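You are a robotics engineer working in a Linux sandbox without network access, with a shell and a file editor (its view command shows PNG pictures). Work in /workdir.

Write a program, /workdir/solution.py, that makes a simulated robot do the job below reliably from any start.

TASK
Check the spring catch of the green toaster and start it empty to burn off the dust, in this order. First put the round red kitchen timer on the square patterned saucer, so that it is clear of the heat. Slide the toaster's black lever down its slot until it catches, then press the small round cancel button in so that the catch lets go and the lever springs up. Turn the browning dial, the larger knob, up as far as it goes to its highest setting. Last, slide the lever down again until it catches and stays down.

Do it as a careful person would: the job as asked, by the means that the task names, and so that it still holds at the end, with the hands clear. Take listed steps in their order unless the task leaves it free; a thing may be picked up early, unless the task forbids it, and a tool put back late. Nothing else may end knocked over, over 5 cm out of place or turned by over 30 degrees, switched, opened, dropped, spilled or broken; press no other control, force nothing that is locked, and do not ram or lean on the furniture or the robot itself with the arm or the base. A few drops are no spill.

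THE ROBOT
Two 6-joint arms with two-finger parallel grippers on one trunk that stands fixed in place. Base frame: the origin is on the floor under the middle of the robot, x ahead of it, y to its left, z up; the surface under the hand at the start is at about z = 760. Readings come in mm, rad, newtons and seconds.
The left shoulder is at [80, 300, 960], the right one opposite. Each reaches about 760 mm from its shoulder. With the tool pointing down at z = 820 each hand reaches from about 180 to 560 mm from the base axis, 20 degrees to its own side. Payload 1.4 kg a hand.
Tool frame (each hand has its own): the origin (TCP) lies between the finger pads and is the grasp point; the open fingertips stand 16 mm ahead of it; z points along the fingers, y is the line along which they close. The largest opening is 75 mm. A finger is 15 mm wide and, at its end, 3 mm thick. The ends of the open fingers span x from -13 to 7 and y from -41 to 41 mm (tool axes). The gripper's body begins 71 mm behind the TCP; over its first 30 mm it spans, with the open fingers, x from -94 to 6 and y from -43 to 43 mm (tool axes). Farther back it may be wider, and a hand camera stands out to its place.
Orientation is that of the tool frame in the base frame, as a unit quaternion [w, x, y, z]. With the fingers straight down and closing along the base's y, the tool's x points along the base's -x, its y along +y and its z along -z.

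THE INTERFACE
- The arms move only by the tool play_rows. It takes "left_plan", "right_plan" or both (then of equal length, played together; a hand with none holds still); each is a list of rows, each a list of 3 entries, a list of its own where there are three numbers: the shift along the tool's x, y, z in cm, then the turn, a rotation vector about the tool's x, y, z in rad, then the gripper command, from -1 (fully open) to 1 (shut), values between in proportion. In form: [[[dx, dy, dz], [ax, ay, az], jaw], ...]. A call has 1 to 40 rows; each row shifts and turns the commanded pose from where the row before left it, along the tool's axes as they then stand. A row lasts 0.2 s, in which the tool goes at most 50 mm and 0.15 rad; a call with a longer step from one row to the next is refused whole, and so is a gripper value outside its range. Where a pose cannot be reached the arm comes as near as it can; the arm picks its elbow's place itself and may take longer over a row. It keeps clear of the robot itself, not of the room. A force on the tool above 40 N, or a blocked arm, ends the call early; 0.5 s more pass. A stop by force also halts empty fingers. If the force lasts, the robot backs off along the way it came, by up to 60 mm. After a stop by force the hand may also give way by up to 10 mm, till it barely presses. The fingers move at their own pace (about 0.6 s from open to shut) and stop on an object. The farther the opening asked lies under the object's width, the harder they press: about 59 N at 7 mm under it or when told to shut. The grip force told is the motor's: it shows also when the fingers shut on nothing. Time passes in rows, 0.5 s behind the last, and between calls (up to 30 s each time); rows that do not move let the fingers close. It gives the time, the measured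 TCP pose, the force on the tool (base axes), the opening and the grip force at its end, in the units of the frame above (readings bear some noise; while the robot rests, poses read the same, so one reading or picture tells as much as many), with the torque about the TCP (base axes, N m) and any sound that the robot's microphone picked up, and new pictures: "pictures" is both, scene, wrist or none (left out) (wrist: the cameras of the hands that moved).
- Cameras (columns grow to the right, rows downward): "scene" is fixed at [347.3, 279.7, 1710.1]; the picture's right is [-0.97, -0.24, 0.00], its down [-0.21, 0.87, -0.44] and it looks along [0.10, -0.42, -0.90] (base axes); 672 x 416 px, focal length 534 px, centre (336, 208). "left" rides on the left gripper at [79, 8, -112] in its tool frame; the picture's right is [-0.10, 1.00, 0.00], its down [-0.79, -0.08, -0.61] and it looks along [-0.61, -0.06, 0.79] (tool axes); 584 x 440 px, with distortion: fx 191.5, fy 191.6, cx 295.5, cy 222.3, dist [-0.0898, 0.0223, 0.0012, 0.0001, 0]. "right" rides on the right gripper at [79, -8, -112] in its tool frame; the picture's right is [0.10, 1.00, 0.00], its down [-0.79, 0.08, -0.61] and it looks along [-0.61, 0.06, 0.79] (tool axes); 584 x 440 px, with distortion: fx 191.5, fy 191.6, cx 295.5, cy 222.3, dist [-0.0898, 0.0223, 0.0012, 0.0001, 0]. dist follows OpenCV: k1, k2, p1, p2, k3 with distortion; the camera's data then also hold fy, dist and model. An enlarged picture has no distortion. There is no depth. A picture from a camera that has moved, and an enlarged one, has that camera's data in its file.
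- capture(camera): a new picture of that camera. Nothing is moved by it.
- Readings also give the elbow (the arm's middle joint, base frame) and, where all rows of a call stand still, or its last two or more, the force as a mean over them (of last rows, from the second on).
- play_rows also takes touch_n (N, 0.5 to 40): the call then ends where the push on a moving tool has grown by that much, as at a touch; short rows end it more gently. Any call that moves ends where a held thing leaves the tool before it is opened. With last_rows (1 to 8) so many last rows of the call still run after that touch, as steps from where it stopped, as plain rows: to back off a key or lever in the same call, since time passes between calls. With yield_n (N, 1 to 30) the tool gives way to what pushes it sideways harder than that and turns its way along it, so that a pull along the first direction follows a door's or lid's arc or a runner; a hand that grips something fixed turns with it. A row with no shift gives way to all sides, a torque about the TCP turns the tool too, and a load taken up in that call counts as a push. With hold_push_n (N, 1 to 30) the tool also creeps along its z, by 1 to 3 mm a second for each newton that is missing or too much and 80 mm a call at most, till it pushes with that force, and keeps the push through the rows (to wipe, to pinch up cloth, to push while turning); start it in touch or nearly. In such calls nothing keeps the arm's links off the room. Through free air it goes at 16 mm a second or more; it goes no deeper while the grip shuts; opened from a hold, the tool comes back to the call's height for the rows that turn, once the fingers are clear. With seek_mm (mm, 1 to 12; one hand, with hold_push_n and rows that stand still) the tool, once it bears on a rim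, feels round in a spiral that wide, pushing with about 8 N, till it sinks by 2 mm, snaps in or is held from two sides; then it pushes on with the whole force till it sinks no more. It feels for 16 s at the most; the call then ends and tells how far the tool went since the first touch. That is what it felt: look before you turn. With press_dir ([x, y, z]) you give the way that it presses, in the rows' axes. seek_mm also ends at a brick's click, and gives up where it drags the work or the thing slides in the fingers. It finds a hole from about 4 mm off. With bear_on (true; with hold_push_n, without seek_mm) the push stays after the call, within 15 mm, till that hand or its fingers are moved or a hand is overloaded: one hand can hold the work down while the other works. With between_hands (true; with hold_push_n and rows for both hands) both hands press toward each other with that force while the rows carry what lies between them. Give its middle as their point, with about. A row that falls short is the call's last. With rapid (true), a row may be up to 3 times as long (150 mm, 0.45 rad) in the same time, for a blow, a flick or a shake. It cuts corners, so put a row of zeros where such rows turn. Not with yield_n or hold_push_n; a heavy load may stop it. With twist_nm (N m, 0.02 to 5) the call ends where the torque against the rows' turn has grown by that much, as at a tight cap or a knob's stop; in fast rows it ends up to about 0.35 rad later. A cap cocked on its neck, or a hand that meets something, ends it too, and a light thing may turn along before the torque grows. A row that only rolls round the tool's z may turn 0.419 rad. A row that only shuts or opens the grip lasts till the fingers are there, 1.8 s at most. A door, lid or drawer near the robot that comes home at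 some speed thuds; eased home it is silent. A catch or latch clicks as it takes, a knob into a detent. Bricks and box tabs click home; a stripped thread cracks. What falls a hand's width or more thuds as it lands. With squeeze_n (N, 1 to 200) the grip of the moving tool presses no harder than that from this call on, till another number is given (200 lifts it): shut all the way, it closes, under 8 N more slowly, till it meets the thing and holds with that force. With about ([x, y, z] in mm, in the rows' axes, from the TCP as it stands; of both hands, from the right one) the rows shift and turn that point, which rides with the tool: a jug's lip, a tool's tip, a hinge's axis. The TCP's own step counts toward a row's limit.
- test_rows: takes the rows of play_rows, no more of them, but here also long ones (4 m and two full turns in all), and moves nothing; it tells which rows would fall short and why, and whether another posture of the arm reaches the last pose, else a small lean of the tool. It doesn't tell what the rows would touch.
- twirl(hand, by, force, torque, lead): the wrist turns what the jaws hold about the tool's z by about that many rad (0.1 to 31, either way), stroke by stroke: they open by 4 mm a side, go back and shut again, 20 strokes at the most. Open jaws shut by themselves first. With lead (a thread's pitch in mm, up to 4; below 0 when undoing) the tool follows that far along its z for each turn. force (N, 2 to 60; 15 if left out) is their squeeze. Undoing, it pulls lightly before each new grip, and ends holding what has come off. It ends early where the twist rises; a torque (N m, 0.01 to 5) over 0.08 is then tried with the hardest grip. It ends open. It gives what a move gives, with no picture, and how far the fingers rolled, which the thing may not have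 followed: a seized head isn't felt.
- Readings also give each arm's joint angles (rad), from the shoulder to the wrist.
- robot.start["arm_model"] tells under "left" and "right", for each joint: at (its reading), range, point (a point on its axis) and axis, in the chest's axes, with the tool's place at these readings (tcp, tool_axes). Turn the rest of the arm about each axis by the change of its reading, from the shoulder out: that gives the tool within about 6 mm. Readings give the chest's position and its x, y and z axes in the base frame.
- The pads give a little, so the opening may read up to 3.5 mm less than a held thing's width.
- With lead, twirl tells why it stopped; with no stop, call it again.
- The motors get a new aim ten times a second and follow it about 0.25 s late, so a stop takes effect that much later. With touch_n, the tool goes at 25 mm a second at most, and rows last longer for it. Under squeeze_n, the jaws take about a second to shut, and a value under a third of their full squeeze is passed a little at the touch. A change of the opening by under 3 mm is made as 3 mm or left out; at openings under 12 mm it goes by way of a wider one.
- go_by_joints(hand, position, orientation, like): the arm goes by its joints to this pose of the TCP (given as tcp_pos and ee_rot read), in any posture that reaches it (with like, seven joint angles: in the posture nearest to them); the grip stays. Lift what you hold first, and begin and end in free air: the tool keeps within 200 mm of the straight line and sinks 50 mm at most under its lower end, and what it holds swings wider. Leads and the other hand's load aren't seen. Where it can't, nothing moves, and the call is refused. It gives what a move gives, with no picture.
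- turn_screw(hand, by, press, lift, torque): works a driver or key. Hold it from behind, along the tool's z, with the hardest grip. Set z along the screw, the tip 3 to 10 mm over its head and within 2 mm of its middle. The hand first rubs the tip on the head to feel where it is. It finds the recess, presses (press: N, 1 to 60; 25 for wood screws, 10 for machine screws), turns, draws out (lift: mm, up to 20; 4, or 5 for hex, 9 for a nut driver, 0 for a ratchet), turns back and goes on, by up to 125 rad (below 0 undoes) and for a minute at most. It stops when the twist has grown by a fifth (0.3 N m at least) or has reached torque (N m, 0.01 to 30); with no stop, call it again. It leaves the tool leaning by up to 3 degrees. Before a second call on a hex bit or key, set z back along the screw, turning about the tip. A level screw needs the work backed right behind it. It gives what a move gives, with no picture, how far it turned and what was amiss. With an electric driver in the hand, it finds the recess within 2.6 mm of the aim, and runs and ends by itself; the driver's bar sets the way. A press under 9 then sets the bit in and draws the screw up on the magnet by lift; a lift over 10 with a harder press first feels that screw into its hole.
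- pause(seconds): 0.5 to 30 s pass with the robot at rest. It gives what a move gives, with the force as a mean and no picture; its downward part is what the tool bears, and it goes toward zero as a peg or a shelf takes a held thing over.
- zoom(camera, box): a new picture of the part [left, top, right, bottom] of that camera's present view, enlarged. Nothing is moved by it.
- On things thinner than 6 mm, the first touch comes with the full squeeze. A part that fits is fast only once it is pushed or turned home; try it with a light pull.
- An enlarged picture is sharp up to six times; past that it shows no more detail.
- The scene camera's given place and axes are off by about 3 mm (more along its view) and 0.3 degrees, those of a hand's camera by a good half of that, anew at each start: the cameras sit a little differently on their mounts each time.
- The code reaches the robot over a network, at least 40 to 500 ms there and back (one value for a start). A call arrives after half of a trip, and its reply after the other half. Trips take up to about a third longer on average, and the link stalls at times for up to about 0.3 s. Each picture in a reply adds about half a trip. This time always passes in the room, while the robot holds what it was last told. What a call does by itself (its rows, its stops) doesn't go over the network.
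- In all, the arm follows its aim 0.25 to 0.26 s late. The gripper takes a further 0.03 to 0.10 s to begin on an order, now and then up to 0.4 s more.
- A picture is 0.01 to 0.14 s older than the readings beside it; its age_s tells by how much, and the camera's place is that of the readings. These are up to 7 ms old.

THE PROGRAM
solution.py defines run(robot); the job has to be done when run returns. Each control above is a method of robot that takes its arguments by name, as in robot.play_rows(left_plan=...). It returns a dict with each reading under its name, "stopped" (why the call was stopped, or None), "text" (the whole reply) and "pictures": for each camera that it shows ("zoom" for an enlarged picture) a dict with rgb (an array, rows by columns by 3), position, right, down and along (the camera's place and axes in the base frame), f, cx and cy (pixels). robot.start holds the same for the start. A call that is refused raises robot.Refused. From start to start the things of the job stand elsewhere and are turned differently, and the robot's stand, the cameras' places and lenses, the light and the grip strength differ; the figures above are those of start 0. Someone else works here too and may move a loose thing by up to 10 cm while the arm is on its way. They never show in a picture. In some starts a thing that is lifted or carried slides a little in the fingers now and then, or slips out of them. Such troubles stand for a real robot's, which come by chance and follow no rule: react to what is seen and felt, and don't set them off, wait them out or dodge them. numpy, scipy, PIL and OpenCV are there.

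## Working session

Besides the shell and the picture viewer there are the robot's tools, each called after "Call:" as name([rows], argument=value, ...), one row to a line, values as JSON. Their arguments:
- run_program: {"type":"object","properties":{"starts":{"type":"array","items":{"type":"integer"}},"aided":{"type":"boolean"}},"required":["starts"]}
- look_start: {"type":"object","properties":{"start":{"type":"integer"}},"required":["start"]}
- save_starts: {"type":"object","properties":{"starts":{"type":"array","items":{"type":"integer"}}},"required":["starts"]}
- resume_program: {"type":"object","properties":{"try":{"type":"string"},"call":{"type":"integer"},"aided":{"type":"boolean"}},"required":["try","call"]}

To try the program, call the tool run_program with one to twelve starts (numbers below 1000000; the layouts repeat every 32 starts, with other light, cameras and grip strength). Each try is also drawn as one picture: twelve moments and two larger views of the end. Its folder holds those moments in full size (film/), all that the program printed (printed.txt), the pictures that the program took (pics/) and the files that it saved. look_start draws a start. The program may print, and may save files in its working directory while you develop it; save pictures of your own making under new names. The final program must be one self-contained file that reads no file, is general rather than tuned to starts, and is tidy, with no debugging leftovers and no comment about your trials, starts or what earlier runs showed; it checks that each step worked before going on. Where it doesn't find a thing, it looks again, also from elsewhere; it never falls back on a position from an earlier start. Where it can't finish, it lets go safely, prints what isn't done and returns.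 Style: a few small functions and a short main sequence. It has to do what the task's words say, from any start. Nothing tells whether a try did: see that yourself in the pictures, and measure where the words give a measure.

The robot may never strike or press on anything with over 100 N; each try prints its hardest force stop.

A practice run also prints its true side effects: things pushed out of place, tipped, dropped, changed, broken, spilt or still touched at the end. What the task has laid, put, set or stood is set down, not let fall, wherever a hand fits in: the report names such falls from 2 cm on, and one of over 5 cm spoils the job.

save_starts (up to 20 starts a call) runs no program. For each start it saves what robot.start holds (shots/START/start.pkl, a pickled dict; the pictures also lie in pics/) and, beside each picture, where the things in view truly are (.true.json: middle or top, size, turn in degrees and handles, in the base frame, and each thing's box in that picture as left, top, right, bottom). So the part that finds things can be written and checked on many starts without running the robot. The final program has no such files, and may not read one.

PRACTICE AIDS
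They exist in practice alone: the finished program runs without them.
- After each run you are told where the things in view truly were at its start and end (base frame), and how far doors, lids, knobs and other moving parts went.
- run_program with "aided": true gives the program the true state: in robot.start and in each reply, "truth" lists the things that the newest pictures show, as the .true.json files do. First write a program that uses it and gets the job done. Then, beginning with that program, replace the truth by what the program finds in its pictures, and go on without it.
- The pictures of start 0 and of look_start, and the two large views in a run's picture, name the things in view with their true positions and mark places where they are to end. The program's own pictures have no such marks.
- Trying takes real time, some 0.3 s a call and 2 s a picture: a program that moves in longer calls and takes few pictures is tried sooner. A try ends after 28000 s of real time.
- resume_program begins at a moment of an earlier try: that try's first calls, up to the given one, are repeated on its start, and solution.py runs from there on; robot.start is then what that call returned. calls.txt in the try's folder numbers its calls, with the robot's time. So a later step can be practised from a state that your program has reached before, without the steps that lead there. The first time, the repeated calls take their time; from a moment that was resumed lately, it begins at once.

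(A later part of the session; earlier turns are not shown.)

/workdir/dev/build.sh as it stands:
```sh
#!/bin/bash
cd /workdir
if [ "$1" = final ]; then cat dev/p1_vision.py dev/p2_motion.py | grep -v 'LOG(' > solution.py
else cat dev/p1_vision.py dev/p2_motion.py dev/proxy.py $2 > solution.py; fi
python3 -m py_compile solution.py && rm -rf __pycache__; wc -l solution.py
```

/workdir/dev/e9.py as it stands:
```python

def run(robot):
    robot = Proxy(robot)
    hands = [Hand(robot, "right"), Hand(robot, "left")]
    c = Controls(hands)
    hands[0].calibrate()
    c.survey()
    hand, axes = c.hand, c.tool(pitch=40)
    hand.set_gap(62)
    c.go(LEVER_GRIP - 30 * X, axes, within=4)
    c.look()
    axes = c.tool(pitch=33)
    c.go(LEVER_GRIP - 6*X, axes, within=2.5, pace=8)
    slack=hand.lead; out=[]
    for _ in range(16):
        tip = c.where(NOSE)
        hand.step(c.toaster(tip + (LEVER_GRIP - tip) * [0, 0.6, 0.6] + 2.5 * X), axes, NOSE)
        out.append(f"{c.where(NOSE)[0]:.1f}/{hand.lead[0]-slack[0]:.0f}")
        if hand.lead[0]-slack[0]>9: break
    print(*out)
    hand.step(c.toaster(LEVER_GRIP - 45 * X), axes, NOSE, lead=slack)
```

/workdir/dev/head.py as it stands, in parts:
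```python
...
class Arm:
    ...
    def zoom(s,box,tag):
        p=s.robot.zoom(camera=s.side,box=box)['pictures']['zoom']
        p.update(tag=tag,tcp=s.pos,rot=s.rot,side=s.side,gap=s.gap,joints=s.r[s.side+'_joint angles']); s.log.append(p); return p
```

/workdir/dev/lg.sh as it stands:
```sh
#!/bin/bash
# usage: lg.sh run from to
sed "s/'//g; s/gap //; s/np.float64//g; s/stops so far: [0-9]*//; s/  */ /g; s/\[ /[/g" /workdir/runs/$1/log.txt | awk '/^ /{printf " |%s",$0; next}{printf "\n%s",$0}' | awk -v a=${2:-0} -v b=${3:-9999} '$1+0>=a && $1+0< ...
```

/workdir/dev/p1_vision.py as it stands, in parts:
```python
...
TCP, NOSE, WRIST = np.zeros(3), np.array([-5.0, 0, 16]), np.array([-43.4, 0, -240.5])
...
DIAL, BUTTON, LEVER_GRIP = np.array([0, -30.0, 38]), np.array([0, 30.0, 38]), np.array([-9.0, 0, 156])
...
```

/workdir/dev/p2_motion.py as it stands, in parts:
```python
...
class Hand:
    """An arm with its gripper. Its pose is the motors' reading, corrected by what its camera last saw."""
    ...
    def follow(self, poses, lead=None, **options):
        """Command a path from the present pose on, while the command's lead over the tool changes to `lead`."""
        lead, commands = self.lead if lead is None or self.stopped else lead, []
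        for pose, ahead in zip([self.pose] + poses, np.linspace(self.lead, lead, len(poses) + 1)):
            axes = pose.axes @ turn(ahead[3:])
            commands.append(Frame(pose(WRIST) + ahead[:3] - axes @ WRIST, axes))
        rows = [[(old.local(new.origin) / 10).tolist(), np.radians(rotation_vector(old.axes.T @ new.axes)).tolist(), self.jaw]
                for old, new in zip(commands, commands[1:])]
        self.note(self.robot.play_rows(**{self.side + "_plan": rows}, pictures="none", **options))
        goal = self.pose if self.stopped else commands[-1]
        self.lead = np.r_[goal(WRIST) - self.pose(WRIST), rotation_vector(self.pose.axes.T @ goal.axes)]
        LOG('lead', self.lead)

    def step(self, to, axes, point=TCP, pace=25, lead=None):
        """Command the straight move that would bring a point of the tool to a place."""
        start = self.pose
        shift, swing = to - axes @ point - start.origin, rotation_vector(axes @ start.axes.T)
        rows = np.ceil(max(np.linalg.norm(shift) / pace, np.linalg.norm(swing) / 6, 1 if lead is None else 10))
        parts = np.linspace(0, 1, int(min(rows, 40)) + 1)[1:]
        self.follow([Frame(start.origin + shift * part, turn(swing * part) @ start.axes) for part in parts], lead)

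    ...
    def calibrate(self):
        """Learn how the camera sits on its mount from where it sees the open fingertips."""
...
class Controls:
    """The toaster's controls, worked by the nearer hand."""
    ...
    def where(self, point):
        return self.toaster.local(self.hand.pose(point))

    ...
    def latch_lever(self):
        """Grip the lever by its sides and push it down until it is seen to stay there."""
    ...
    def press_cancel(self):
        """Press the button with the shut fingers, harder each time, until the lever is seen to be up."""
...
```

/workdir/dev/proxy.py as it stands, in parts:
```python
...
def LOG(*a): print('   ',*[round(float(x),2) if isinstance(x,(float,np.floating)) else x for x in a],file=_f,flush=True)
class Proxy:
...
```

```bash
cd /workdir && cp dev/final_032.py solution.py && ls -d runs/03[7-9]* && for d in runs/037* runs/038*; do echo == $d; cat $d/printed.txt | cut -c1-1500; ls $d/pics | tail -4; done
```

```text
runs/037_start1022
runs/038_start1022
== runs/037_start1022
clock: 104.0
left_tcp_pos: [402.2, 307.3, 884.5]
left_ee_rot: [0.009, 0.003, 1.0, -0.001]
left_contact_force: [-2.1, 0.7, 0.6]
left_ft_torque: [0.02, -0.03, 0.01]
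left_finger_gap: 74.9
left_grasp_force: 0.1
left_joint angles: [-0.019, 0.471, 0.0, 1.62, 1.033, 1.567, -0.024]
left_elbow: [200.0, 303.1, 1194.9]
right_tcp_pos: [533.3, -40.8, 809.3]
right_ee_rot: [0.473, -0.07, 0.862, -0.169]
right_contact_force: [-2.9, -3.7, 1.4]
right_ft_torque: [0.04, 0.02, -0.05]
right_finger_gap: 0.0
right_grasp_force: 36.8
right_joint angles: [0.712, 0.86, 0.0, 1.602, -0.098, 2.372, 0.208]
right_elbow: [227.1, -156.0, 1132.0]
right joints allow a turn about the tool's z of: [1.745, -2.269]
chest position: [-0.0, 0.0, 959.9]
chest axes: [[1.0, 0.0, 0.0], [0.0, 1.0, 0.0], [0.0, 0.0, 1.0]]
[{'name': 'toaster lever', 'centre': [661.0, -80.0, 811.0], 'handles': [[542.0, -80.0, 848.0]], 'moves': 'slides', 'axis': [0.0, 0.0, -1.0], 'now': 75.4, 'shut_open': [0.0, 76.0]}, {'name': 'toaster cancel button', 'centre': [555.0, -50.0, 798.0], 'handles': [[553.0, -50.0, 798.0]], 'moves': 'slides', 'axis': [1.0, 0.0, 0.0], 'now': -0.0, 'shut_open': [0.0, 2.0]}, {'name': 'toaster browning dial', 'centre': [551.0, -110.0, 798.0], 'handles': [[551.0, -110.0, 798.0]], 'moves': 'turns', 'axis': [1.0, 0.0, 0.0], 'pivot': [557.0, -110.0, 798.0], 'now': 100.0, 'shut_open': [0.0, 250.0]}, {'name': 'toaster', 'centre': [692.0, -80.0, 855.0], 'size': [170.0, 270.0, 190.0], 'yaw': -90.0, 'tilt': 0, 'foot_top_z': [760.0, 950.0]}]
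103_zoom.json
103_zoom.png
== runs/038_start1022
clock: 105.0
left_tcp_pos: [402.2, 307.3, 884.5]
left_ee_rot: [0.009, 0.003, 1.0, -0.001]
left_contact_force: [-2.1, 0.7, 0.6]
left_ft_torque: [0.02, -0.03, 0.01]
left_finger_gap: 74.9
left_grasp_force: 0.1
left_joint angles: [-0.019, 0.471, 0.0, 1.62, 1.033, 1.567, -0.024]
left_elbow: [200.0, 303.1, 1194.9]
right_tcp_pos: [534.5, -41.1, 807.6]
right_ee_rot: [0.466, -0.073, 0.865, -0.173]
right_contact_force: [-3.9, -4.0, 1.3]
right_ft_torque: [0.06, -0.02, -0.06]
right_finger_gap: 0.0
right_grasp_force: 36.8
right_joint angles: [0.709, 0.871, 0.0, 1.58, -0.068, 2.37, 0.206]
right_elbow: [228.1, -155.0, 1130.0]
right joints allow a turn about the tool's z of: [1.92, -2.269]
chest position: [-0.0, 0.0, 959.9]
chest axes: [[1.0, 0.0, 0.0], [0.0, 1.0, 0.0], [0.0, 0.0, 1.0]]
heard: pop
[{'name': 'toaster lever', 'centre': [661.0, -80.0, 886.0], 'handles': [[542.0, -80.0, 923.0]], 'moves': 'slides', 'axis': [0.0, 0.0, -1.0], 'now': -0.0, 'shut_open': [0.0, 76.0]}, {'name': 'toaster cancel button', 'centre': [555.0, -50.0, 798.0], 'handles': [[554.0, -50.0, 798.0]], 'moves': 'slides', 'axis': [1.0, 0.0, 0.0], 'now': 0.1, 'shut_open': [0.0, 2.0]}, {'name': 'toaster browning dial', 'centre': [551.0, -110.0, 798.0], 'handles': [[551.0, -110.0, 798.0]], 'moves': 'turns', 'axis': [1.0, 0.0, 0.0], 'pivot': [557.0, -110.0, 798.0], 'now': 100.0, 'shut_open': [0.0, 250.0]}, {'name': 'toaster', 'centre': [692.0, -80.0, 855.0], 'size': [170.0, 270.0, 190.0], 'yaw': -90.0, 'tilt': 0, 'foot_top_z': [760.0, 950.0]}]
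105_zoom.json
105_zoom.png
```

```bash
cd /workdir && cat dev/proxy.py dev/ed.py; grep -n "def push_button" -A32 dev/p2_motion.py; grep -n "def grip" -A8 dev/p2_motion.py; cat runs/036_start1031/calls.txt | tr '\n' ';' | sed 's/play_rows/p/g; s/ s / /g' | cut -c600-; echo; ls runs/036_start1031/pics | grep png | tr '\n' ' '
python3 - <<'E'
from PIL import Image, ImageDraw
import glob,os
fs=sorted(glob.glob('runs/036_start1031/pics/*_zoom.png'))[6:]
W=264
ims=[]
for f in fs:
    im=Image.open(f).convert('RGB').rotate(180); im=im.resize((W,int(W*im.height/im.width)))
    ImageDraw.Draw(im).text((4,4),os.path.basename(f),fill=(255,255,0))
    ims.append(im)
H=max(i.height for i in ims)
n=5
sheet=Image.new('RGB',(W*n,H*((len(ims)+n-1)//n)))
for k,i in enumerate(ims): sheet.paste(i,((k%n)*W,(k//n)*H))
sheet.save('dev/sheet_1031.png'); print(sheet.size)
E
```

```text
np.set_printoptions(precision=1,suppress=True,linewidth=250)
_f=open('log.txt','w')
def LOG(*a): print('   ',*[round(float(x),2) if isinstance(x,(float,np.floating)) else x for x in a],file=_f,flush=True)
class Proxy:
    def __init__(s,r): s._r=r; s.start=r.start; s.Refused=r.Refused; s.n=0; s.last={}
    def __getattr__(s,name):
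        def call(**k):
            r=getattr(s._r,name)(**k); s.n+=1
            T={t['name']:t for t in r.get('truth',[])}
            now={a:T[b].get(c) for a,b,c in(('lev','toaster lever','now'),('btn','toaster cancel button','now'),('dial','toaster browning dial','now'),('T','toaster','centre'),('tim','kitchen timer','centre'),('tilt','kitchen timer','tilt'),('tdial','dial','now'),('S','square patterned saucer','centre')) if b in T}
            tr=' '.join(f"{a}={v}" for a,v in now.items() if s.last.get(a)!=v); s.last.update(now)
            if 'clock' in r and name not in('zoom','capture'):
                h='left' if 'left_plan' in k or k.get('hand')=='left' else 'right'
                ex=[l for l in r['text'].split('\n') if not l.startswith(('left_','right_','chest','clock','left joints','right joints'))]
                print(s.n,f"t{r['clock']}",h[0],len(k.get(h+'_plan',[])),np.array(r[h+'_tcp_pos']),'F',np.array(r[h+'_contact_force']),'gap',r[h+'_finger_gap'],'e%d'%np.degrees(r[h+'_joint angles'][3]),tr,*ex,r.get('stopped') or '',file=_f,flush=True)
            else: print(s.n,name,k.get('camera'),tr,file=_f,flush=True)
            return r
        return call
def edit(p,pairs):
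    s=open(p).read()
    for a,b in pairs:
        assert s.count(a)==1,(s.count(a),a); s=s.replace(a,b)
    open(p,'w').write(s)
323:    def push_button(self, axes, limit):
324-        """Creep on to the button until a sound is heard or the force reaches `limit`, then draw back."""
325-        hand, slack = self.hand, self.hand.lead
326-        for _ in range(limit):
327-            tip = self.where(NOSE)
328-            hand.step(self.toaster(tip + (BUTTON - tip) * [0, 0.6, 0.6] + 3 * X), axes, NOSE)
329-            LOG('nose', self.where(NOSE) - BUTTON)
330-            if hand.heard or hand.stopped or self.where(NOSE)[0] > 3 or np.linalg.norm(hand.force) > limit:
331-                break
332-        hand.step(self.toaster(BUTTON - 45 * X), axes, NOSE, lead=slack)
333-
334-    def press_cancel(self):
335-        """Press the button with the shut fingers, harder each time, until the lever is seen to be up."""
336-        axes = self.tool(roll=-25)
337-        for limit in (14, 22, 32):
338-            self.hand.set_gap(0)
339-            self.go(BUTTON + [-32, 0, 20], axes, within=4)
340-            if self.look():
341-                self.go(BUTTON - 22 * X, axes, within=3, pace=12)
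342-                self.go(BUTTON - 13 * X, axes, within=1.5, pace=5)
343-                self.push_button(axes, limit)
344-            if "lever up" in self.survey():
345-                return
346-        raise Unfinished("the lever did not spring up")
347-
348-    def dial_angle(self):
349-        """Where the white mark on the dial points, clockwise from the top."""
350-        angles = np.arange(-55, 305)
351-        spokes = np.outer(np.cos(np.radians(angles)), Z) - np.outer(np.sin(np.radians(angles)), Y)
352-        points = self.toaster(DIAL - DIAL_HEIGHT * X + np.arange(5, 10)[:, None, None] * spokes)
353-        light = self.sighting.view.colours(self.sighting.view.project(points))[..., 2].mean(0)
354-        angle = np.median(angles[light > (np.nanmax(light) + np.nanmedian(light)) / 2])
355-        LOG('mark', angle, np.nanmax(light) - np.nanmedian(light), np.isnan(light).sum())
72:    def grip(self, gap, squeeze=200):
73-        self.set_gap(gap)
74-        self.follow([self.pose], squeeze_n=squeeze)
75-
76-    def view(self, box):
77-        view = View(self.robot.zoom(camera=self.side, box=list(box))["pictures"]["zoom"])
78-        view.camera = Frame(self.pose(self.reading.local(view.camera.origin) + self.mount), self.twist @ view.camera.axes)
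79-        return view
80-
p;57 78.7 p;58 80.0 p;59 81.2 p;60 82.3 p;61 83.6 p;62 84.7 p;63 85.8 p;64 86.8 p;65 88.1 p;66 89.2 p;67 90.3 p;68 91.4 p;69 92.7 p;70 94.2 p;71 95.5 p;72 97.6 p;73 98.9 p;74 100.2 p;75 101.5 p;76 102.8 p;77 103.8 p;78 104.2 zoom;79 106.4 p;80 107.7 p;81 109.0 p;82 110.3 p;83 111.5 p;84 111.9 zoom;85 113.4 p;86 117.1 p;87 119.0 p;88 120.3 p;89 121.5 p;90 122.6 p;91 123.7 p;92 124.7 p;93 125.8 p;94 126.9 p;95 128.0 p;96 129.1 p;97 132.0 p;98 134.1 p;99 135.2 p;100 135.6 zoom;101 137.6 p;102 138.6 p;103 139.0 zoom;104 140.8 p;105 141.1 zoom;106 143.1 p;107 144.2 p;108 145.2 p;109 146.3 p;110 147.5 p;111 149.7 p;112 152.6 p;113 153.9 p;114 155.2 p;115 156.4 p;116 157.6 p;117 159.8 p;118 160.9 p;119 162.0 p;120 163.1 p;121 163.5 zoom;122 165.2 p;123 166.3 p;124 167.4 p;125 168.5 p;126 169.5 p;127 172.0 p;128 174.9 p;129 176.0 p;130 177.3 p;131 178.6 p;132 179.8 p;133 182.1 p;134 183.4 p;135 184.8 p;136 185.8 p;137 186.2 zoom;138 188.2 p;139 189.3 p;140 191.6 p;141 194.4 p;142 196.2 p;143 197.4 p;144 198.7 p;145 200.0 p;146 201.1 p;147 203.4 p;148 204.4 p;149 205.8 p;150 206.8 p;151 207.2 zoom;152 209.2 p;153 210.3 p;154 212.6 p;155 215.4 p;156 216.7 p;157 218.0 p;158 219.3 p;159 220.4 p;160 222.6 p;161 223.7 p;162 224.8 p;163 225.9 p;164 226.3 zoom;165 227.9 p;166 229.0 p;167 230.9 p;168 231.9 p;169 233.0 p;170 233.4 zoom;171 235.0 p;172 236.1 p;173 236.5 zoom;174 238.6 p;175 239.7 p;176 240.8 p;177 241.9 p;178 243.0 p;179 244.4 p;180 245.8 p;181 247.1 p;182 248.3 p;183 249.6 p;184 250.9 p;185 252.2 p;186 253.5 p;187 254.8 p;188 256.1 p;189 257.3 p;190 258.6 p;191 259.9 p;192 261.0 p;193 262.1 p;194 263.1 p;195 264.2 p;196 265.3 p;197 266.4 p;198 267.6 p;199 268.7 p;200 270.1 p;201 272.1 p;202 273.6 p;203 274.9 p;204 276.4 p;205 276.8 zoom;206 278.1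 p;207 280.1 p;208 282.9 p;209 284.2 p;210 284.6 capture;211 285.2 capture;

000_left.png 000_right.png 000_scene.png 001_zoom.png 002_zoom.png 003_scene.png 004_scene.png 006_zoom.png 010_zoom.png 028_zoom.png 030_zoom.png 042_scene.png 043_scene.png 044_scene.png 046_zoom.png 049_zoom.png 051_zoom.png 095_zoom.png 102_zoom.png 122_zoom.png 125_zoom.png 127_zoom.png 146_zoom.png 164_zoom.png 180_zoom.png 195_zoom.png 202_zoom.png 205_zoom.png 240_zoom.png 245_scene.png 246_scene.png (1320, 600)
```

View /workdir/dev/sheet_1031.png

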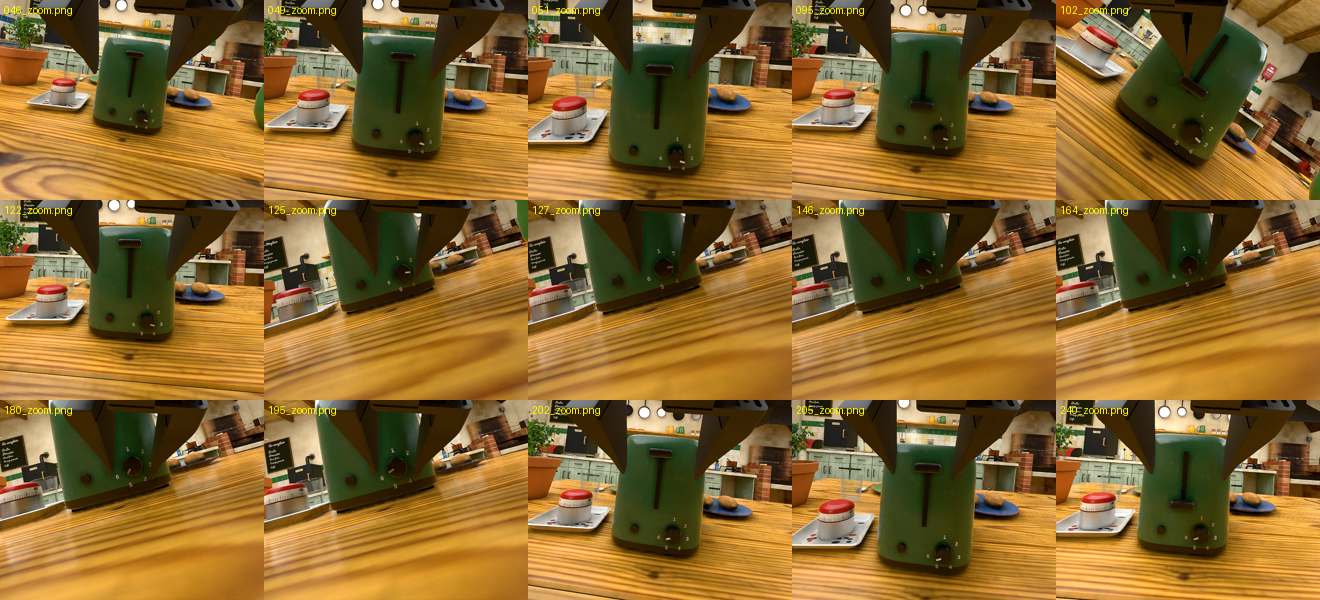

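```bash
cd /workdir && cat > solution.py <<'E'
def run(robot):
    pass
E
```

```text
(no output)
```

Call:
resume_program(try="036_start1031", call=78)

```text
start 1031: the program ran to its end; ended at 105 s after 0 calls; force stops 0; side effects: none; picture: runs/039_start1031/film.png
truly, at the start (base frame, mm): kitchen timer middle [643.0, -130.0, 967.0], turned 91.0 degrees; square patterned saucer middle [702.0, 54.0, 768.0], turned 98.0 degrees; toaster lever middle [711.0, -130.0, 886.0], slid to -0.0 (shut 0.0, open 76.0); toaster cancel button middle [605.0, -100.0, 798.0], slid to -0.0 (shut 0.0, open 2.0); toaster browning dial middle [602.0, -160.0, 798.0], turned to 100.0 degrees (shut 0.0, open 250.0); red napkin middle [520.0, 300.0, 760.0], its own corners [[630.0, 190.0, 760.0], [630.0, 410.0, 760.0], [410.0, 410.0, 760.0], [410.0, 190.0, 760.0]], 100% lying open; dial middle [642.0, -131.0, 997.0], turned to 0.0 degrees (shut 0.0, open 355.0); green napkin middle [521.0, -601.0, 762.0], its own corners [[574.0, -655.0, 760.0], [575.0, -654.0, 761.0], [574.0, -653.0, 761.0], [571.0, -655.0, 762.0]], 26% lying open; toaster middle [742.0, -130.0, 855.0], turned -90.0 degrees; pot of thyme middle [820.0, 290.0, 896.0], turned 77.0 degrees; water jug middle [758.0, -573.0, 840.0], turned -70.0 degrees
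truly, at the end (base frame, mm): kitchen timer middle [700.0, 55.0, 781.0], turned 111.0 degrees; square patterned saucer middle [702.0, 54.0, 768.0], turned 98.0 degrees; toaster lever middle [711.0, -130.0, 811.0], slid to 75.4 (shut 0.0, open 76.0); toaster cancel button middle [605.0, -100.0, 798.0], slid to -0.0 (shut 0.0, open 2.0); toaster browning dial middle [602.0, -160.0, 798.0], turned to 100.0 degrees (shut 0.0, open 250.0); red napkin middle [520.0, 300.0, 760.0], its own corners [[630.0, 190.0, 760.0], [630.0, 410.0, 760.0], [410.0, 410.0, 760.0], [410.0, 190.0, 760.0]], 100% lying open; toaster middle [742.0, -130.0, 855.0], turned -90.0 degrees; dial middle [700.0, 55.0, 812.0], turned to 0.2 degrees (shut 0.0, open 355.0); pot of thyme middle [820.0, 290.0, 896.0], turned 77.0 degrees; bread roll middle [940.0, -285.0, 788.0]
truly, parts that move: toaster lever slides from 0 (shut) to 76 (open) mm: -0 at the start, -0 to 75.4 on the way, 75.4 at the end; toaster cancel button slides from 0 (shut) to 2 (open) mm: -0 at the start, -0 to -0 on the way, -0 at the end; toaster browning dial turns from 0 (shut) to 250 (open) degrees: 100 at the start, 100 to 100 on the way, 100 at the end; dial turns from 0 (shut) to 355 (open) degrees: 0 at the start, 0 to 0.2 on the way, 0.2 at the end
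```

Call:
resume_program(try="036_start1031", call=170)

```text
start 1031: the program ran to its end; ended at 234 s after 0 calls; force stops 1, the hardest at 45 N; side effects: none; picture: runs/040_start1031/film.png
truly, at the start (base frame, mm): kitchen timer middle [643.0, -130.0, 967.0], turned 91.0 degrees; square patterned saucer middle [702.0, 54.0, 768.0], turned 98.0 degrees; toaster lever middle [711.0, -130.0, 886.0], slid to -0.0 (shut 0.0, open 76.0); toaster cancel button middle [605.0, -100.0, 798.0], slid to -0.0 (shut 0.0, open 2.0); toaster browning dial middle [602.0, -160.0, 798.0], turned to 100.0 degrees (shut 0.0, open 250.0); red napkin middle [520.0, 300.0, 760.0], its own corners [[630.0, 190.0, 760.0], [630.0, 410.0, 760.0], [410.0, 410.0, 760.0], [410.0, 190.0, 760.0]], 100% lying open; dial middle [642.0, -131.0, 997.0], turned to 0.0 degrees (shut 0.0, open 355.0); green napkin middle [521.0, -601.0, 762.0], its own corners [[574.0, -655.0, 760.0], [575.0, -654.0, 761.0], [574.0, -653.0, 761.0], [571.0, -655.0, 762.0]], 26% lying open; toaster middle [742.0, -130.0, 855.0], turned -90.0 degrees; pot of thyme middle [820.0, 290.0, 896.0], turned 77.0 degrees; water jug middle [758.0, -573.0, 840.0], turned -70.0 degrees
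truly, at the end (base frame, mm): kitchen timer middle [700.0, 55.0, 781.0], turned 111.0 degrees; square patterned saucer middle [702.0, 54.0, 768.0], turned 98.0 degrees; toaster lever middle [722.0, -126.0, 886.0], slid to -0.0 (shut 0.0, open 76.0); toaster cancel button middle [618.0, -92.0, 798.0], slid to -0.0 (shut 0.0, open 2.0); toaster browning dial middle [612.0, -152.0, 798.0], turned to 250.0 degrees (shut 0.0, open 250.0); red napkin middle [520.0, 300.0, 760.0], its own corners [[630.0, 190.0, 760.0], [630.0, 410.0, 760.0], [410.0, 410.0, 760.0], [410.0, 190.0, 760.0]], 100% lying open; toaster middle [754.0, -127.0, 855.0], turned -92.0 degrees; dial middle [700.0, 55.0, 812.0], turned to 0.2 degrees (shut 0.0, open 355.0); pot of thyme middle [820.0, 290.0, 896.0], turned 77.0 degrees; tumbler middle [890.0, 130.0, 806.0], turned -38.0 degrees; bread roll middle [940.0, -285.0, 788.0]
truly, parts that move: toaster lever slides from 0 (shut) to 76 (open) mm: -0 at the start, -0 to 76 on the way, -0 at the end; toaster cancel button slides from 0 (shut) to 2 (open) mm: -0 at the start, -0 to 1.4 on the way, -0 at the end; toaster browning dial turns from 0 (shut) to 250 (open) degrees: 100 at the start, 100 to 250 on the way, 250 at the end; dial turns from 0 (shut) to 355 (open) degrees: 0 at the start, 0 to 0.2 on the way, 0.2 at the end
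```

```bash
cd /workdir && tail -12 dev/e9.py; tail -25 dev/p2_motion.py | head -12; cat > dev/e10.py <<'E'


def push_button(self, axes, limit):
    hand, slack, after = self.hand, self.hand.lead, 0
    for _ in range(limit + 5):
        tip = self.where(NOSE)
        hand.step(self.toaster(tip + (BUTTON - tip) * [0, 0.6, 0.6] + 3 * X), axes, NOSE)
        LOG('nose', self.where(NOSE) - BUTTON, 'lead', hand.lead[:3])
        if self.where(NOSE)[0] > -10:
            hand.robot.zoom(camera=hand.side, box=[165, 50, 425, 300])
        after += hand.heard or after > 0
        if after > 4 or hand.stopped or self.where(NOSE)[0] > 4 or np.linalg.norm(hand.force) > 22:
            break
    hand.step(self.toaster(BUTTON - 45 * X), axes, NOSE, lead=slack)


Controls.push_button = push_button


def run(robot):
    robot = Proxy(robot)
    hands = [Hand(robot, "right"), Hand(robot, "left")]
    controls = Controls(hands)
    hands[0].calibrate()
    controls.latch_lever()
    LOG('BUTTON')
    controls.press_cancel()
E
dev/build.sh dev dev/e10.py
```

```text
    c.go(LEVER_GRIP - 30 * X, axes, within=4)
    c.look()
    axes = c.tool(pitch=33)
    c.go(LEVER_GRIP - 6*X, axes, within=2.5, pace=8)
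    slack=hand.lead; out=[]
    for _ in range(16):
        tip = c.where(NOSE)
        hand.step(c.toaster(tip + (LEVER_GRIP - tip) * [0, 0.6, 0.6] + 2.5 * X), axes, NOSE)
        out.append(f"{c.where(NOSE)[0]:.1f}/{hand.lead[0]-slack[0]:.0f}")
        if hand.lead[0]-slack[0]>9: break
    print(*out)
    hand.step(c.toaster(LEVER_GRIP - 45 * X), axes, NOSE, lead=slack)


# ---------------------------------------------------------------- the job

def run(robot):
    robot = Proxy(robot)  # LOG(
    hands = [Hand(robot, "right"), Hand(robot, "left")]
    controls = Controls(hands)
    steps = [("put the timer on the saucer", lambda: put_timer_on_saucer(hands)),
             ("try the catch", controls.latch_lever),
             ("press the cancel button", controls.press_cancel),
             ("turn the dial up", controls.turn_dial_up),
684 solution.py
```

Call:
run_program(starts=[1022,1026,1027,1028,1031], aided=true)

```text
start 1022: the program ran to its end; ended at 70 s after 64 calls; force stops 0; side effects: none; picture: runs/041_start1022/film.png
truly, at the start (base frame, mm): kitchen timer middle [593.0, -80.0, 967.0], turned 91.0 degrees; square patterned saucer middle [604.0, 138.0, 768.0], turned 51.0 degrees; toaster lever middle [661.0, -80.0, 886.0], slid to -0.0 (shut 0.0, open 76.0); toaster cancel button middle [555.0, -50.0, 798.0], slid to -0.0 (shut 0.0, open 2.0); toaster browning dial middle [552.0, -110.0, 798.0], turned to 100.0 degrees (shut 0.0, open 250.0); red napkin middle [470.0, 350.0, 760.0], its own corners [[580.0, 240.0, 760.0], [580.0, 460.0, 760.0], [360.0, 460.0, 760.0], [360.0, 240.0, 760.0]], 100% lying open; green napkin middle [471.0, -551.0, 762.0], its own corners [[524.0, -605.0, 760.0], [525.0, -604.0, 761.0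], [524.0, -603.0, 761.0], [521.0, -605.0, 762.0]], 26% lying open; dial middle [592.0, -81.0, 997.0], turned to 0.0 degrees (shut 0.0, open 355.0); toaster middle [692.0, -80.0, 855.0], turned -90.0 degrees; water jug middle [708.0, -523.0, 840.0], turned -70.0 degrees; pot of thyme middle [770.0, 340.0, 896.0], turned 77.0 degrees; table fork middle [481.0, -700.0, 761.0], turned 0.0 degrees
truly, at the end (base frame, mm): kitchen timer middle [593.0, -81.0, 967.0], turned 91.0 degrees; square patterned saucer middle [604.0, 138.0, 768.0], turned 51.0 degrees; toaster lever middle [661.0, -80.0, 886.0], slid to -0.0 (shut 0.0, open 76.0); toaster cancel button middle [555.0, -50.0, 798.0], slid to -0.0 (shut 0.0, open 2.0); toaster browning dial middle [552.0, -110.0, 798.0], turned to 100.0 degrees (shut 0.0, open 250.0); dial middle [592.0, -81.0, 997.0], turned to 0.0 degrees (shut 0.0, open 355.0); red napkin middle [470.0, 350.0, 760.0], its own corners [[580.0, 240.0, 760.0], [580.0, 460.0, 760.0], [360.0, 460.0, 760.0], [360.0, 240.0, 760.0]], 100% lying open; toaster middle [692.0, -80.0, 855.0], turned -90.0 degrees; pot of thyme middle [770.0, 340.0, 896.0], turned 77.0 degrees
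truly, parts that move: toaster lever slides from 0 (shut) to 76 (open) mm: -0 at the start, -0 to 75.7 on the way, -0 at the end; toaster cancel button slides from 0 (shut) to 2 (open) mm: -0 at the start, -0 to 2 on the way, -0 at the end; toaster browning dial turns from 0 (shut) to 250 (open) degrees: 100 at the start, 100 to 100 on the way, 100 at the end; dial turns from 0 (shut) to 355 (open) degrees: 0 at the start, 0 to 0 on the way, 0 at the end

start 1026: the program ran to its end; ended at 50 s after 63 calls; force stops 0; side effects: none; picture: runs/041_start1026/film.png
truly, at the start (base frame, mm): kitchen timer middle [593.0, -130.0, 967.0], turned 91.0 degrees; square patterned saucer middle [666.0, 104.0, 768.0], turned -2.0 degrees; toaster lever middle [661.0, -130.0, 886.0], slid to -0.0 (shut 0.0, open 76.0); toaster cancel button middle [555.0, -100.0, 798.0], slid to -0.0 (shut 0.0, open 2.0); toaster browning dial middle [552.0, -160.0, 798.0], turned to 100.0 degrees (shut 0.0, open 250.0); red napkin middle [470.0, 300.0, 760.0], its own corners [[580.0, 190.0, 760.0], [580.0, 410.0, 760.0], [360.0, 410.0, 760.0], [360.0, 190.0, 760.0]], 100% lying open; dial middle [592.0, -131.0, 997.0], turned to 0.0 degrees (shut 0.0, open 355.0); green napkin middle [471.0, -601.0, 762.0], its own corners [[524.0, -655.0, 760.0], [525.0, -654.0, 761.0], [524.0, -653.0, 761.0], [521.0, -655.0, 762.0]], 26% lying open; toaster middle [692.0, -130.0, 855.0], turned -90.0 degrees; pot of thyme middle [770.0, 290.0, 896.0], turned 77.0 degrees; water jug middle [708.0, -573.0, 840.0], turned -70.0 degrees
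truly, at the end (base frame, mm): kitchen timer middle [593.0, -130.0, 967.0], turned 91.0 degrees; square patterned saucer middle [666.0, 104.0, 768.0], turned -2.0 degrees; toaster lever middle [661.0, -130.0, 886.0], slid to -0.0 (shut 0.0, open 76.0); toaster cancel button middle [555.0, -100.0, 798.0], slid to -0.0 (shut 0.0, open 2.0); toaster browning dial middle [552.0, -160.0, 798.0], turned to 100.0 degrees (shut 0.0, open 250.0); dial middle [592.0, -131.0, 997.0], turned to 0.0 degrees (shut 0.0, open 355.0); red napkin middle [470.0, 300.0, 760.0], its own corners [[580.0, 190.0, 760.0], [580.0, 410.0, 760.0], [360.0, 410.0, 760.0], [360.0, 190.0, 760.0]], 100% lying open; toaster middle [692.0, -130.0, 855.0], turned -90.0 degrees; pot of thyme middle [770.0, 290.0, 896.0], turned 77.0 degrees; bread roll middle [890.0, -285.0, 788.0]
truly, parts that move: toaster lever slides from 0 (shut) to 76 (open) mm: -0 at the start, -0 to 75.7 on the way, -0 at the end; toaster cancel button slides from 0 (shut) to 2 (open) mm: -0 at the start, -0 to 2 on the way, -0 at the end; toaster browning dial turns from 0 (shut) to 250 (open) degrees: 100 at the start, 100 to 100 on the way, 100 at the end; dial turns from 0 (shut) to 355 (open) degrees: 0 at the start, 0 to 0 on the way, 0 at the end

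start 1027: the program ran to its end; ended at 56 s after 66 calls; force stops 0; side effects: none; picture: runs/041_start1027/film.png
truly, at the start (base frame, mm): kitchen timer middle [593.0, -80.0, 967.0], turned 91.0 degrees; square patterned saucer middle [620.0, 141.0, 768.0], turned -8.0 degrees; toaster lever middle [661.0, -80.0, 886.0], slid to -0.0 (shut 0.0, open 76.0); toaster cancel button middle [555.0, -50.0, 798.0], slid to -0.0 (shut 0.0, open 2.0); toaster browning dial middle [552.0, -110.0, 798.0], turned to 100.0 degrees (shut 0.0, open 250.0); red napkin middle [470.0, 350.0, 760.0], its own corners [[580.0, 240.0, 760.0], [580.0, 460.0, 760.0], [360.0, 460.0, 760.0], [360.0, 240.0, 760.0]], 100% lying open; green napkin middle [471.0, -551.0, 762.0], its own corners [[524.0, -605.0, 760.0], [525.0, -604.0, 761.0], [524.0, -603.0, 761.0], [521.0, -605.0, 762.0]], 26% lying open; dial middle [592.0, -81.0, 997.0], turned to 0.0 degrees (shut 0.0, open 355.0); toaster middle [692.0, -80.0, 855.0], turned -90.0 degrees; water jug middle [708.0, -523.0, 840.0], turned -70.0 degrees; pot of thyme middle [770.0, 340.0, 896.0], turned 77.0 degrees; table fork middle [481.0, -700.0, 761.0], turned 0.0 degrees
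truly, at the end (base frame, mm): kitchen timer middle [593.0, -81.0, 967.0], turned 91.0 degrees; square patterned saucer middle [620.0, 141.0, 768.0], turned -8.0 degrees; toaster lever middle [661.0, -80.0, 886.0], slid to -0.0 (shut 0.0, open 76.0); toaster cancel button middle [555.0, -50.0, 798.0], slid to -0.0 (shut 0.0, open 2.0); toaster browning dial middle [552.0, -110.0, 798.0], turned to 100.0 degrees (shut 0.0, open 250.0); dial middle [592.0, -81.0, 997.0], turned to 0.0 degrees (shut 0.0, open 355.0); red napkin middle [470.0, 350.0, 760.0], its own corners [[580.0, 240.0, 760.0], [580.0, 460.0, 760.0], [360.0, 460.0, 760.0], [360.0, 240.0, 760.0]], 100% lying open; toaster middle [692.0, -80.0, 855.0], turned -90.0 degrees; pot of thyme middle [770.0, 340.0, 896.0], turned 77.0 degrees
truly, parts that move: toaster lever slides from 0 (shut) to 76 (open) mm: -0 at the start, -0 to 76 on the way, -0 at the end; toaster cancel button slides from 0 (shut) to 2 (open) mm: -0 at the start, -0 to 2 on the way, -0 at the end; toaster browning dial turns from 0 (shut) to 250 (open) degrees: 100 at the start, 100 to 100 on the way, 100 at the end; dial turns from 0 (shut) to 355 (open) degrees: 0 at the start, 0 to 0 on the way, 0 at the end

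start 1028: the program ran to its end; ended at 57 s after 66 calls; force stops 0; side effects: none; picture: runs/041_start1028/film.png
truly, at the start (base frame, mm): kitchen timer middle [593.0, -130.0, 967.0], turned 91.0 degrees; square patterned saucer middle [503.0, 48.0, 768.0], turned 174.0 degrees; toaster lever middle [661.0, -130.0, 886.0], slid to -0.0 (shut 0.0, open 76.0); toaster cancel button middle [555.0, -100.0, 798.0], slid to -0.0 (shut 0.0, open 2.0); toaster browning dial middle [552.0, -160.0, 798.0], turned to 100.0 degrees (shut 0.0, open 250.0); red napkin middle [470.0, 300.0, 760.0], its own corners [[580.0, 190.0, 760.0], [580.0, 410.0, 760.0], [360.0, 410.0, 760.0], [360.0, 190.0, 760.0]], 100% lying open; dial middle [592.0, -131.0, 997.0], turned to 0.0 degrees (shut 0.0, open 355.0); green napkin middle [471.0, -601.0, 762.0], its own corners [[524.0, -655.0, 760.0], [525.0, -654.0, 761.0], [524.0, -653.0, 761.0], [521.0, -655.0, 762.0]], 26% lying open; toaster middle [692.0, -130.0, 855.0], turned -90.0 degrees; pot of thyme middle [770.0, 290.0, 896.0], turned 77.0 degrees; water jug middle [708.0, -573.0, 840.0], turned -70.0 degrees
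truly, at the end (base frame, mm): kitchen timer middle [593.0, -131.0, 967.0], turned 91.0 degrees; square patterned saucer middle [503.0, 48.0, 768.0], turned 174.0 degrees; toaster lever middle [661.0, -130.0, 886.0], slid to -0.0 (shut 0.0, open 76.0); toaster cancel button middle [555.0, -100.0, 798.0], slid to -0.0 (shut 0.0, open 2.0); toaster browning dial middle [552.0, -160.0, 798.0], turned to 100.0 degrees (shut 0.0, open 250.0); dial middle [592.0, -131.0, 997.0], turned to 0.0 degrees (shut 0.0, open 355.0); red napkin middle [470.0, 300.0, 760.0], its own corners [[580.0, 190.0, 760.0], [580.0, 410.0, 760.0], [360.0, 410.0, 760.0], [360.0, 190.0, 760.0]], 100% lying open; toaster middle [692.0, -130.0, 855.0], turned -90.0 degrees; pot of thyme middle [770.0, 290.0, 896.0], turned 77.0 degrees; tumbler middle [840.0, 130.0, 806.0], turned -38.0 degrees; bread roll middle [890.0, -285.0, 788.0]
truly, parts that move: toaster lever slides from 0 (shut) to 76 (open) mm: -0 at the start, -0 to 75.9 on the way, -0 at the end; toaster cancel button slides from 0 (shut) to 2 (open) mm: -0 at the start, -0 to 2 on the way, -0 at the end; toaster browning dial turns from 0 (shut) to 250 (open) degrees: 100 at the start, 100 to 100 on the way, 100 at the end; dial turns from 0 (shut) to 355 (open) degrees: 0 at the start, 0 to 0 on the way, 0 at the end

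start 1031: the program ran to its end; ended at 82 s after 71 calls; force stops 0; side effects: none; picture: runs/041_start1031/film.png
truly, at the start (base frame, mm): kitchen timer middle [643.0, -130.0, 967.0], turned 91.0 degrees; square patterned saucer middle [702.0, 54.0, 768.0], turned 98.0 degrees; toaster lever middle [711.0, -130.0, 886.0], slid to -0.0 (shut 0.0, open 76.0); toaster cancel button middle [605.0, -100.0, 798.0], slid to -0.0 (shut 0.0, open 2.0); toaster browning dial middle [602.0, -160.0, 798.0], turned to 100.0 degrees (shut 0.0, open 250.0); red napkin middle [520.0, 300.0, 760.0], its own corners [[630.0, 190.0, 760.0], [630.0, 410.0, 760.0], [410.0, 410.0, 760.0], [410.0, 190.0, 760.0]], 100% lying open; dial middle [642.0, -131.0, 997.0], turned to 0.0 degrees (shut 0.0, open 355.0); green napkin middle [521.0, -601.0, 762.0], its own corners [[574.0, -655.0, 760.0], [575.0, -654.0, 761.0], [574.0, -653.0, 761.0], [571.0, -655.0, 762.0]], 26% lying open; toaster middle [742.0, -130.0, 855.0], turned -90.0 degrees; pot of thyme middle [820.0, 290.0, 896.0], turned 77.0 degrees; water jug middle [758.0, -573.0, 840.0], turned -70.0 degrees
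truly, at the end (base frame, mm): kitchen timer middle [643.0, -131.0, 967.0], turned 91.0 degrees; square patterned saucer middle [702.0, 54.0, 768.0], turned 98.0 degrees; toaster lever middle [711.0, -130.0, 886.0], slid to -0.0 (shut 0.0, open 76.0); toaster cancel button middle [605.0, -100.0, 798.0], slid to -0.0 (shut 0.0, open 2.0); toaster browning dial middle [602.0, -160.0, 798.0], turned to 100.0 degrees (shut 0.0, open 250.0); dial middle [642.0, -131.0, 997.0], turned to 0.0 degrees (shut 0.0, open 355.0); red napkin middle [520.0, 300.0, 760.0], its own corners [[630.0, 190.0, 760.0], [630.0, 410.0, 760.0], [410.0, 410.0, 760.0], [410.0, 190.0, 760.0]], 100% lying open; toaster middle [742.0, -130.0, 855.0], turned -90.0 degrees; pot of thyme middle [820.0, 290.0, 896.0], turned 77.0 degrees; bread roll middle [940.0, -285.0, 788.0]
truly, parts that move: toaster lever slides from 0 (shut) to 76 (open) mm: -0 at the start, -0 to 75.9 on the way, -0 at the end; toaster cancel button slides from 0 (shut) to 2 (open) mm: -0 at the start, -0 to 2 on the way, -0 at the end; toaster browning dial turns from 0 (shut) to 250 (open) degrees: 100 at the start, 100 to 100 on the way, 100 at the end; dial turns from 0 (shut) to 355 (open) degrees: 0 at the start, 0 to 0 on the way, 0 at the end
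```

```bash
cd /workdir && cp dev/final_032.py solution.py; for d in $(ls runs | tail -5); do echo == $d; dev/lg.sh $d | sed -n '/BUTTON/,$p' | grep -E "nose|btn|heard| T=" | sed 's/ e[0-9]* / /; s/t[0-9.]* r 1 \[[^]]*\]//' | tail -16 | cut -c1-150; done
```

```text
== 041_start1022
46  F [-6.9 -6.2 2.6] 0.0  | lead [3.3 2.2 1.8 0.3 0.5 -0.4] | nose [-9.6 0.6 0.3] lead [3.3 2.2 1.8]
48  F [-3. -3.4 2. ] 0.0  | lead [3.6 1.6 2.1 0.2 0.7 -0.3] | nose [-6.4 0.6 0.7] lead [3.6 1.6 2.1]
50  F [-5.3 -3.6 2.3] 0.0  | lead [4.7 1.6 3. 0.3 0.3 0.1] | nose [-5.7 -0.3 -2.1] lead [4.7 1.6 3. ]
52  F [-8.2 -5.5 2.8] 0.0 lev=-0.0 btn=0.9 heard: pop, click  | lead [5.3 1. 4.7 0.4 -0.2 0.7] | nose [-4.9 -0.4 -4.1] lead [5.3 1. 4.7]
54  F [-2.5 0.1 0.9] 0.0 btn=1.7  | lead [5.9 0.6 4.4 0.4 -0.7 1. ] | nose [-3.7 -0.4 -2.8] lead [5.9 0.6 4.4]
56  F [-3.2 0. 2.4] 0.0 btn=2.0  | lead [6.8 0.7 5.3 0.3 -1.3 1.6] | nose [-3.5 -1.9 -3.8] lead [6.8 0.7 5.3]
58  F [-5.1 -0.5 0.7] 0.0  | lead [7.8 0.3 6.6 0.2 -2. 2.3] | nose [-3.3 -2.2 -4.3] lead [7.8 0.3 6.6]
60  F [-7.8 -2.2 2.7] 0.0  | lead [8.5 0.7 6.9 0.7 -2.7 3.1] | nose [-3. -1. -4.9] lead [8.5 0.7 6.9]
62 t68.0 r 10 [497.1 -42.5 799.7] F [0.1 -1.2 -1.3] 0.0 btn=-0.0  | lead [-0.5 1.6 9.8 0.3 -0.2 0.2]
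== 041_start1026
40  F [-3.5 -2.4 0.8] 0.0  | lead [8.9 3.8 8.2 -0.1 0.5 -0.8] | nose [-8.9 1. -0.6] lead [8.9 3.8 8.2]
42  F [-3.8 -2.2 1.4] 0.0  | lead [8.7 3. 7.4 -0.2 0.5 -0.8] | nose [-5.6 0.9 0.7] lead [8.7 3. 7.4]
44  F [-5.2 -2.8 1.4] 0.0  | lead [11. 3. 9.5 -0.1 0.3 -0.5] | nose [-5.6 0.4 -2.7] lead [11. 3. 9.5]
46  F [-5.5 -3. 1.4] 0.0 btn=0.3  | lead [11.4 3.2 9.6 0. -0.4 0.2] | nose [-5.1 -1. -3.5] lead [11.4 3.2 9.6]
48  F [-4.3 -1. 1.3] 0.0 btn=0.5  | lead [12.1 2.9 11.7 0.1 -1.1 1.3] | nose [-4.6 -1.7 -5.3] lead [12.1 2.9 11.7]
50  F [-4.5 -0.4 2.5] 0.0 lev=-0.0 btn=0.9 heard: pop, click  | lead [12.9 2.9 13.4 0.2 -1.7 2.3] | nose [-4.2 -1.8 -5.7] lead [12.9 2.9 13.4]
52  F [-5.2 -1.8 1.6] 0.0 btn=1.1  | lead [13.1 1.6 14.9 0.1 -2.6 2.8] | nose [-4. -1.4 -6.4] lead [13.1 1.6 14.9]
54  F [-4.6 0.5 1.3] 0.0 btn=2.0  | lead [12.6 1.9 15.3 0.4 -3.4 3.2] | nose [-2.7 -0.8 -5.9] lead [12.6 1.9 15.3]
56  F [-5.2 0.1 1.4] 0.0  | lead [13.4 2.3 16. 0.7 -4.1 3.7] | nose [-2.5 -1. -5.7] lead [13.4 2.3 16. ]
58  F [-1.4 2.4 0.4] 0.0  | lead [14.3 3. 16.5 1. -4.8 4.3] | nose [-2.3 -1.2 -5.4] lead [14.3 3. 16.5]
60 t47.1 r 10 [501.2 -99. 796.2] F [3.9 2.3 -3.5] 0.0 btn=-0.0  | lead [5.1 4.2 11.8 0.2 -0.2 0.5]
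== 041_start1027
45  F [-3.3 -2.6 1.8] 0.0  | lead [3. -0.1 2.7 -0.3 0.4 -0.6] | nose [-12.2 -1.1 -1.5] lead [3. -0.1 2.7]
46  F [-4.2 -2.7 1.1] 0.0  | lead [2.4 -0.4 2.6 -0.3 0.3 -0.7] | nose [-8.9 -0.6 -0.9] lead [2.4 -0.4 2.6]
48  F [-3.1 -2.8 1.7] 0.0  | lead [2.5 0.1 3. -0.4 0.3 -0.4] | nose [-6. -1.2 -0.5] lead [2.5 0.1 3. ]
50  F [-1.2 -0.8 0.6] 0.0  | lead [3.3 -0.3 2. -0.3 0.6 -0.4] | nose [-3.1 0.7 1.5] lead [3.3 -0.3 2. ]
52  F [-4. -2.3 2.6] 0.0  | lead [4.1 0.2 2.4 -0.1 0.3 -0.1] | nose [-1.6 0.2 -1. ] lead [4.1 0.2 2.4]
54  F [-4.2 -3. 1. ] 0.0 lev=-0.0 btn=0.5 heard: pop  | lead [5.2 0.3 3.2 0.1 -0.1 0.7] | nose [-1. -0.4 -2.8] lead [5.2 0.3 3.2]
56  F [-5. -2.2 2.1] 0.0 btn=1.1 heard: click  | lead [5.4 -0.1 4.5 0.3 -0.8 1.6] | nose [-0.2 -0.5 -4.7] lead [5.4 -0.1 4.5]
58  F [-4.2 -0.4 2.2] 0.0 btn=1.9  | lead [5.9 -0.8 5.8 0.4 -1.4 2. ] | nose [0.7 -0.3 -4.9] lead [5.9 -0.8 5.8]
60  F [-4.6 0.3 1.8] 0.0 btn=2.0  | lead [6.9 -1.1 6.7 0.7 -2. 2.6] | nose [1. 0. -5.2] lead [6.9 -1.1 6.7]
62  F [-4.8 -0.1 1.5] 0.0  | lead [8. -1.2 7.3 0.9 -2.6 3.3] | nose [1.2 -0.3 -4.8] lead [8. -1.2 7.3]
64 t54.0 r 10 [490.2 -50.7 793. ] F [2.3 2.6 -0.9] 0.0 btn=-0.0  | lead [-1. 2.9 11.2 0.1 -0.5 0.5]
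== 041_start1028
49  F [-3.3 -2.8 -1.6] 0.0  | lead [9.6 6.9 15.4 -0.3 -0.2 -0.1] | nose [-11. -1. 0.4] lead [9.6 6.9 15.4]
50  F [-2.8 -1.1 1. ] 0.0  | lead [10.3 5.1 13.3 -0.5 0.5 -0.4] | nose [-6.9 1.7 4.7] lead [10.3 5.1 13.3]
52  F [-6. -4.1 2.9] 0.0  | lead [9.9 5.2 10.3 -0. 0.3 -0.3] | nose [-4.1 2.2 3.2] lead [9.9 5.2 10.3]
54  F [-7.2 -3. 4.2] 0.0 lev=-0.0 btn=1.7 heard: click, pop  | lead [11.9 5.2 8.6 0.3 0.5 0. ] | nose [-2.5 2.2 3.2] lead [11.9 5.2 8.6]
56  F [-6.5 -0.8 5.7] 0.0 btn=2.0  | lead [14.2 4.5 7.1 0.3 0.5 0.4] | nose [-1.7 1.7 2.9] lead [14.2 4.5 7.1]
58  F [-11. -2.3 5.7] 0.0  | lead [16.2 1.9 5.5 0. 0.3 1. ] | nose [-1.4 1.4 2.7] lead [16.2 1.9 5.5]
60  F [-11.4 -2.1 6.9] 0.0  | lead [18.3 -0.9 3.8 -0.3 0. 1.5] | nose [-1.2 1.4 2.6] lead [18.3 -0.9 3.8]
62  F [-14.4 -3.5 8.8] 0.0  | lead [20. -4.1 2.3 -0.5 -0.3 2.2] | nose [-0.9 1.9 2.2] lead [20. -4.1 2.3]
64 t54.8 r 10 [501.3 -96.4 800.8] F [2.4 1.5 -0.8] 0.0 btn=-0.0  | lead [6.1 5.5 15.3 0.1 -0.3 0.3]
== 041_start1031
50  F [-4.2 -1.9 1.2] 0.0  | lead [-0.9 -2. -2.1 0. 0.5 -0.7] | nose [-10.4 -0.9 -0.7] lead [-0.9 -2. -2.1]
51  F [-6. -2.6 2.2] 0.0  | lead [-0.4 -2.5 -1.9 0. 0.5 -0.6] | nose [-7.9 0.1 -0.4] lead [-0.4 -2.5 -1.9]
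53  F [-4.2 -2.5 2.3] 0.0  | lead [0.2 -2.4 -1.9 0. 0.6 -0.4] | nose [-5.1 0.1 0.3] lead [0.2 -2.4 -1.9]
55  F [-5.4 -2.3 0.9] 0.0  | lead [1.5 -2.6 0.4 -0.1 0.1 0.1] | nose [-4.7 -1.3 -3.3] lead [1.5 -2.6 0.4]
57  F [-0.3 0.9 0.7] 0.0 btn=0.5  | lead [2. -2.8 -0.2 0.1 -0.5 0.7] | nose [-3.9 -0.9 -2.7] lead [2. -2.8 -0.2]
59  F [-3.7 -1.3 1.7] 0.0 lev=-0.0 btn=1.0 tim=[643.0, -131.0, 967.0] heard: pop, click  | lead [2.4 -2.3 -0.3 0.3 -1.2 1.1] | nose [-3.3 -1.3 -3.5] l
61  F [-5.3 -1.7 1.3] 0.0 btn=1.1  | lead [3.3 -2.3 2.7 0.3 -1.9 1.8] | nose [-3.1 -1.7 -6.6] lead [3.3 -2.3 2.7]
63  F [-3.4 0. 0.5] 0.0 btn=2.0  | lead [3.8 -2.8 3.8 0.3 -2.3 2.3] | nose [-2. -1.2 -5. ] lead [3.8 -2.8 3.8]
65  F [-7.2 -3.2 0.8] 0.0  | lead [5.6 -2.2 5.4 0.5 -2.7 2.6] | nose [-1.8 -1.1 -4.9] lead [5.6 -2.2 5.4]
67  F [-8.9 -2.8 0.3] 0.0  | lead [6.6 -3.3 6.5 0.5 -3.4 3.3] | nose [-1.7 -1. -5.1] lead [6.6 -3.3 6.5]
69 t79.8 r 10 [539.6 -93.7 804.5] F [4.9 1.7 -1.2] 0.0 btn=-0.0  | lead [-3.8 -3.5 5.5 0.2 -0.8 0.5]
```

```bash
cd /workdir && cat > solution.py <<'E'
def run(robot):
    s = robot.start
    print(s["clock"], s["right_tcp_pos"], s["right_ee_rot"], s["right_contact_force"], s["right_finger_gap"], s["right_joint angles"], s.get("stopped"))
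    print([l for l in s["text"].split("\n") if not l.startswith(("left", "right", "chest", "clock"))])
    robot.zoom(camera="right", box=[165, 50, 425, 300])
E
```

```text
(no output)
```

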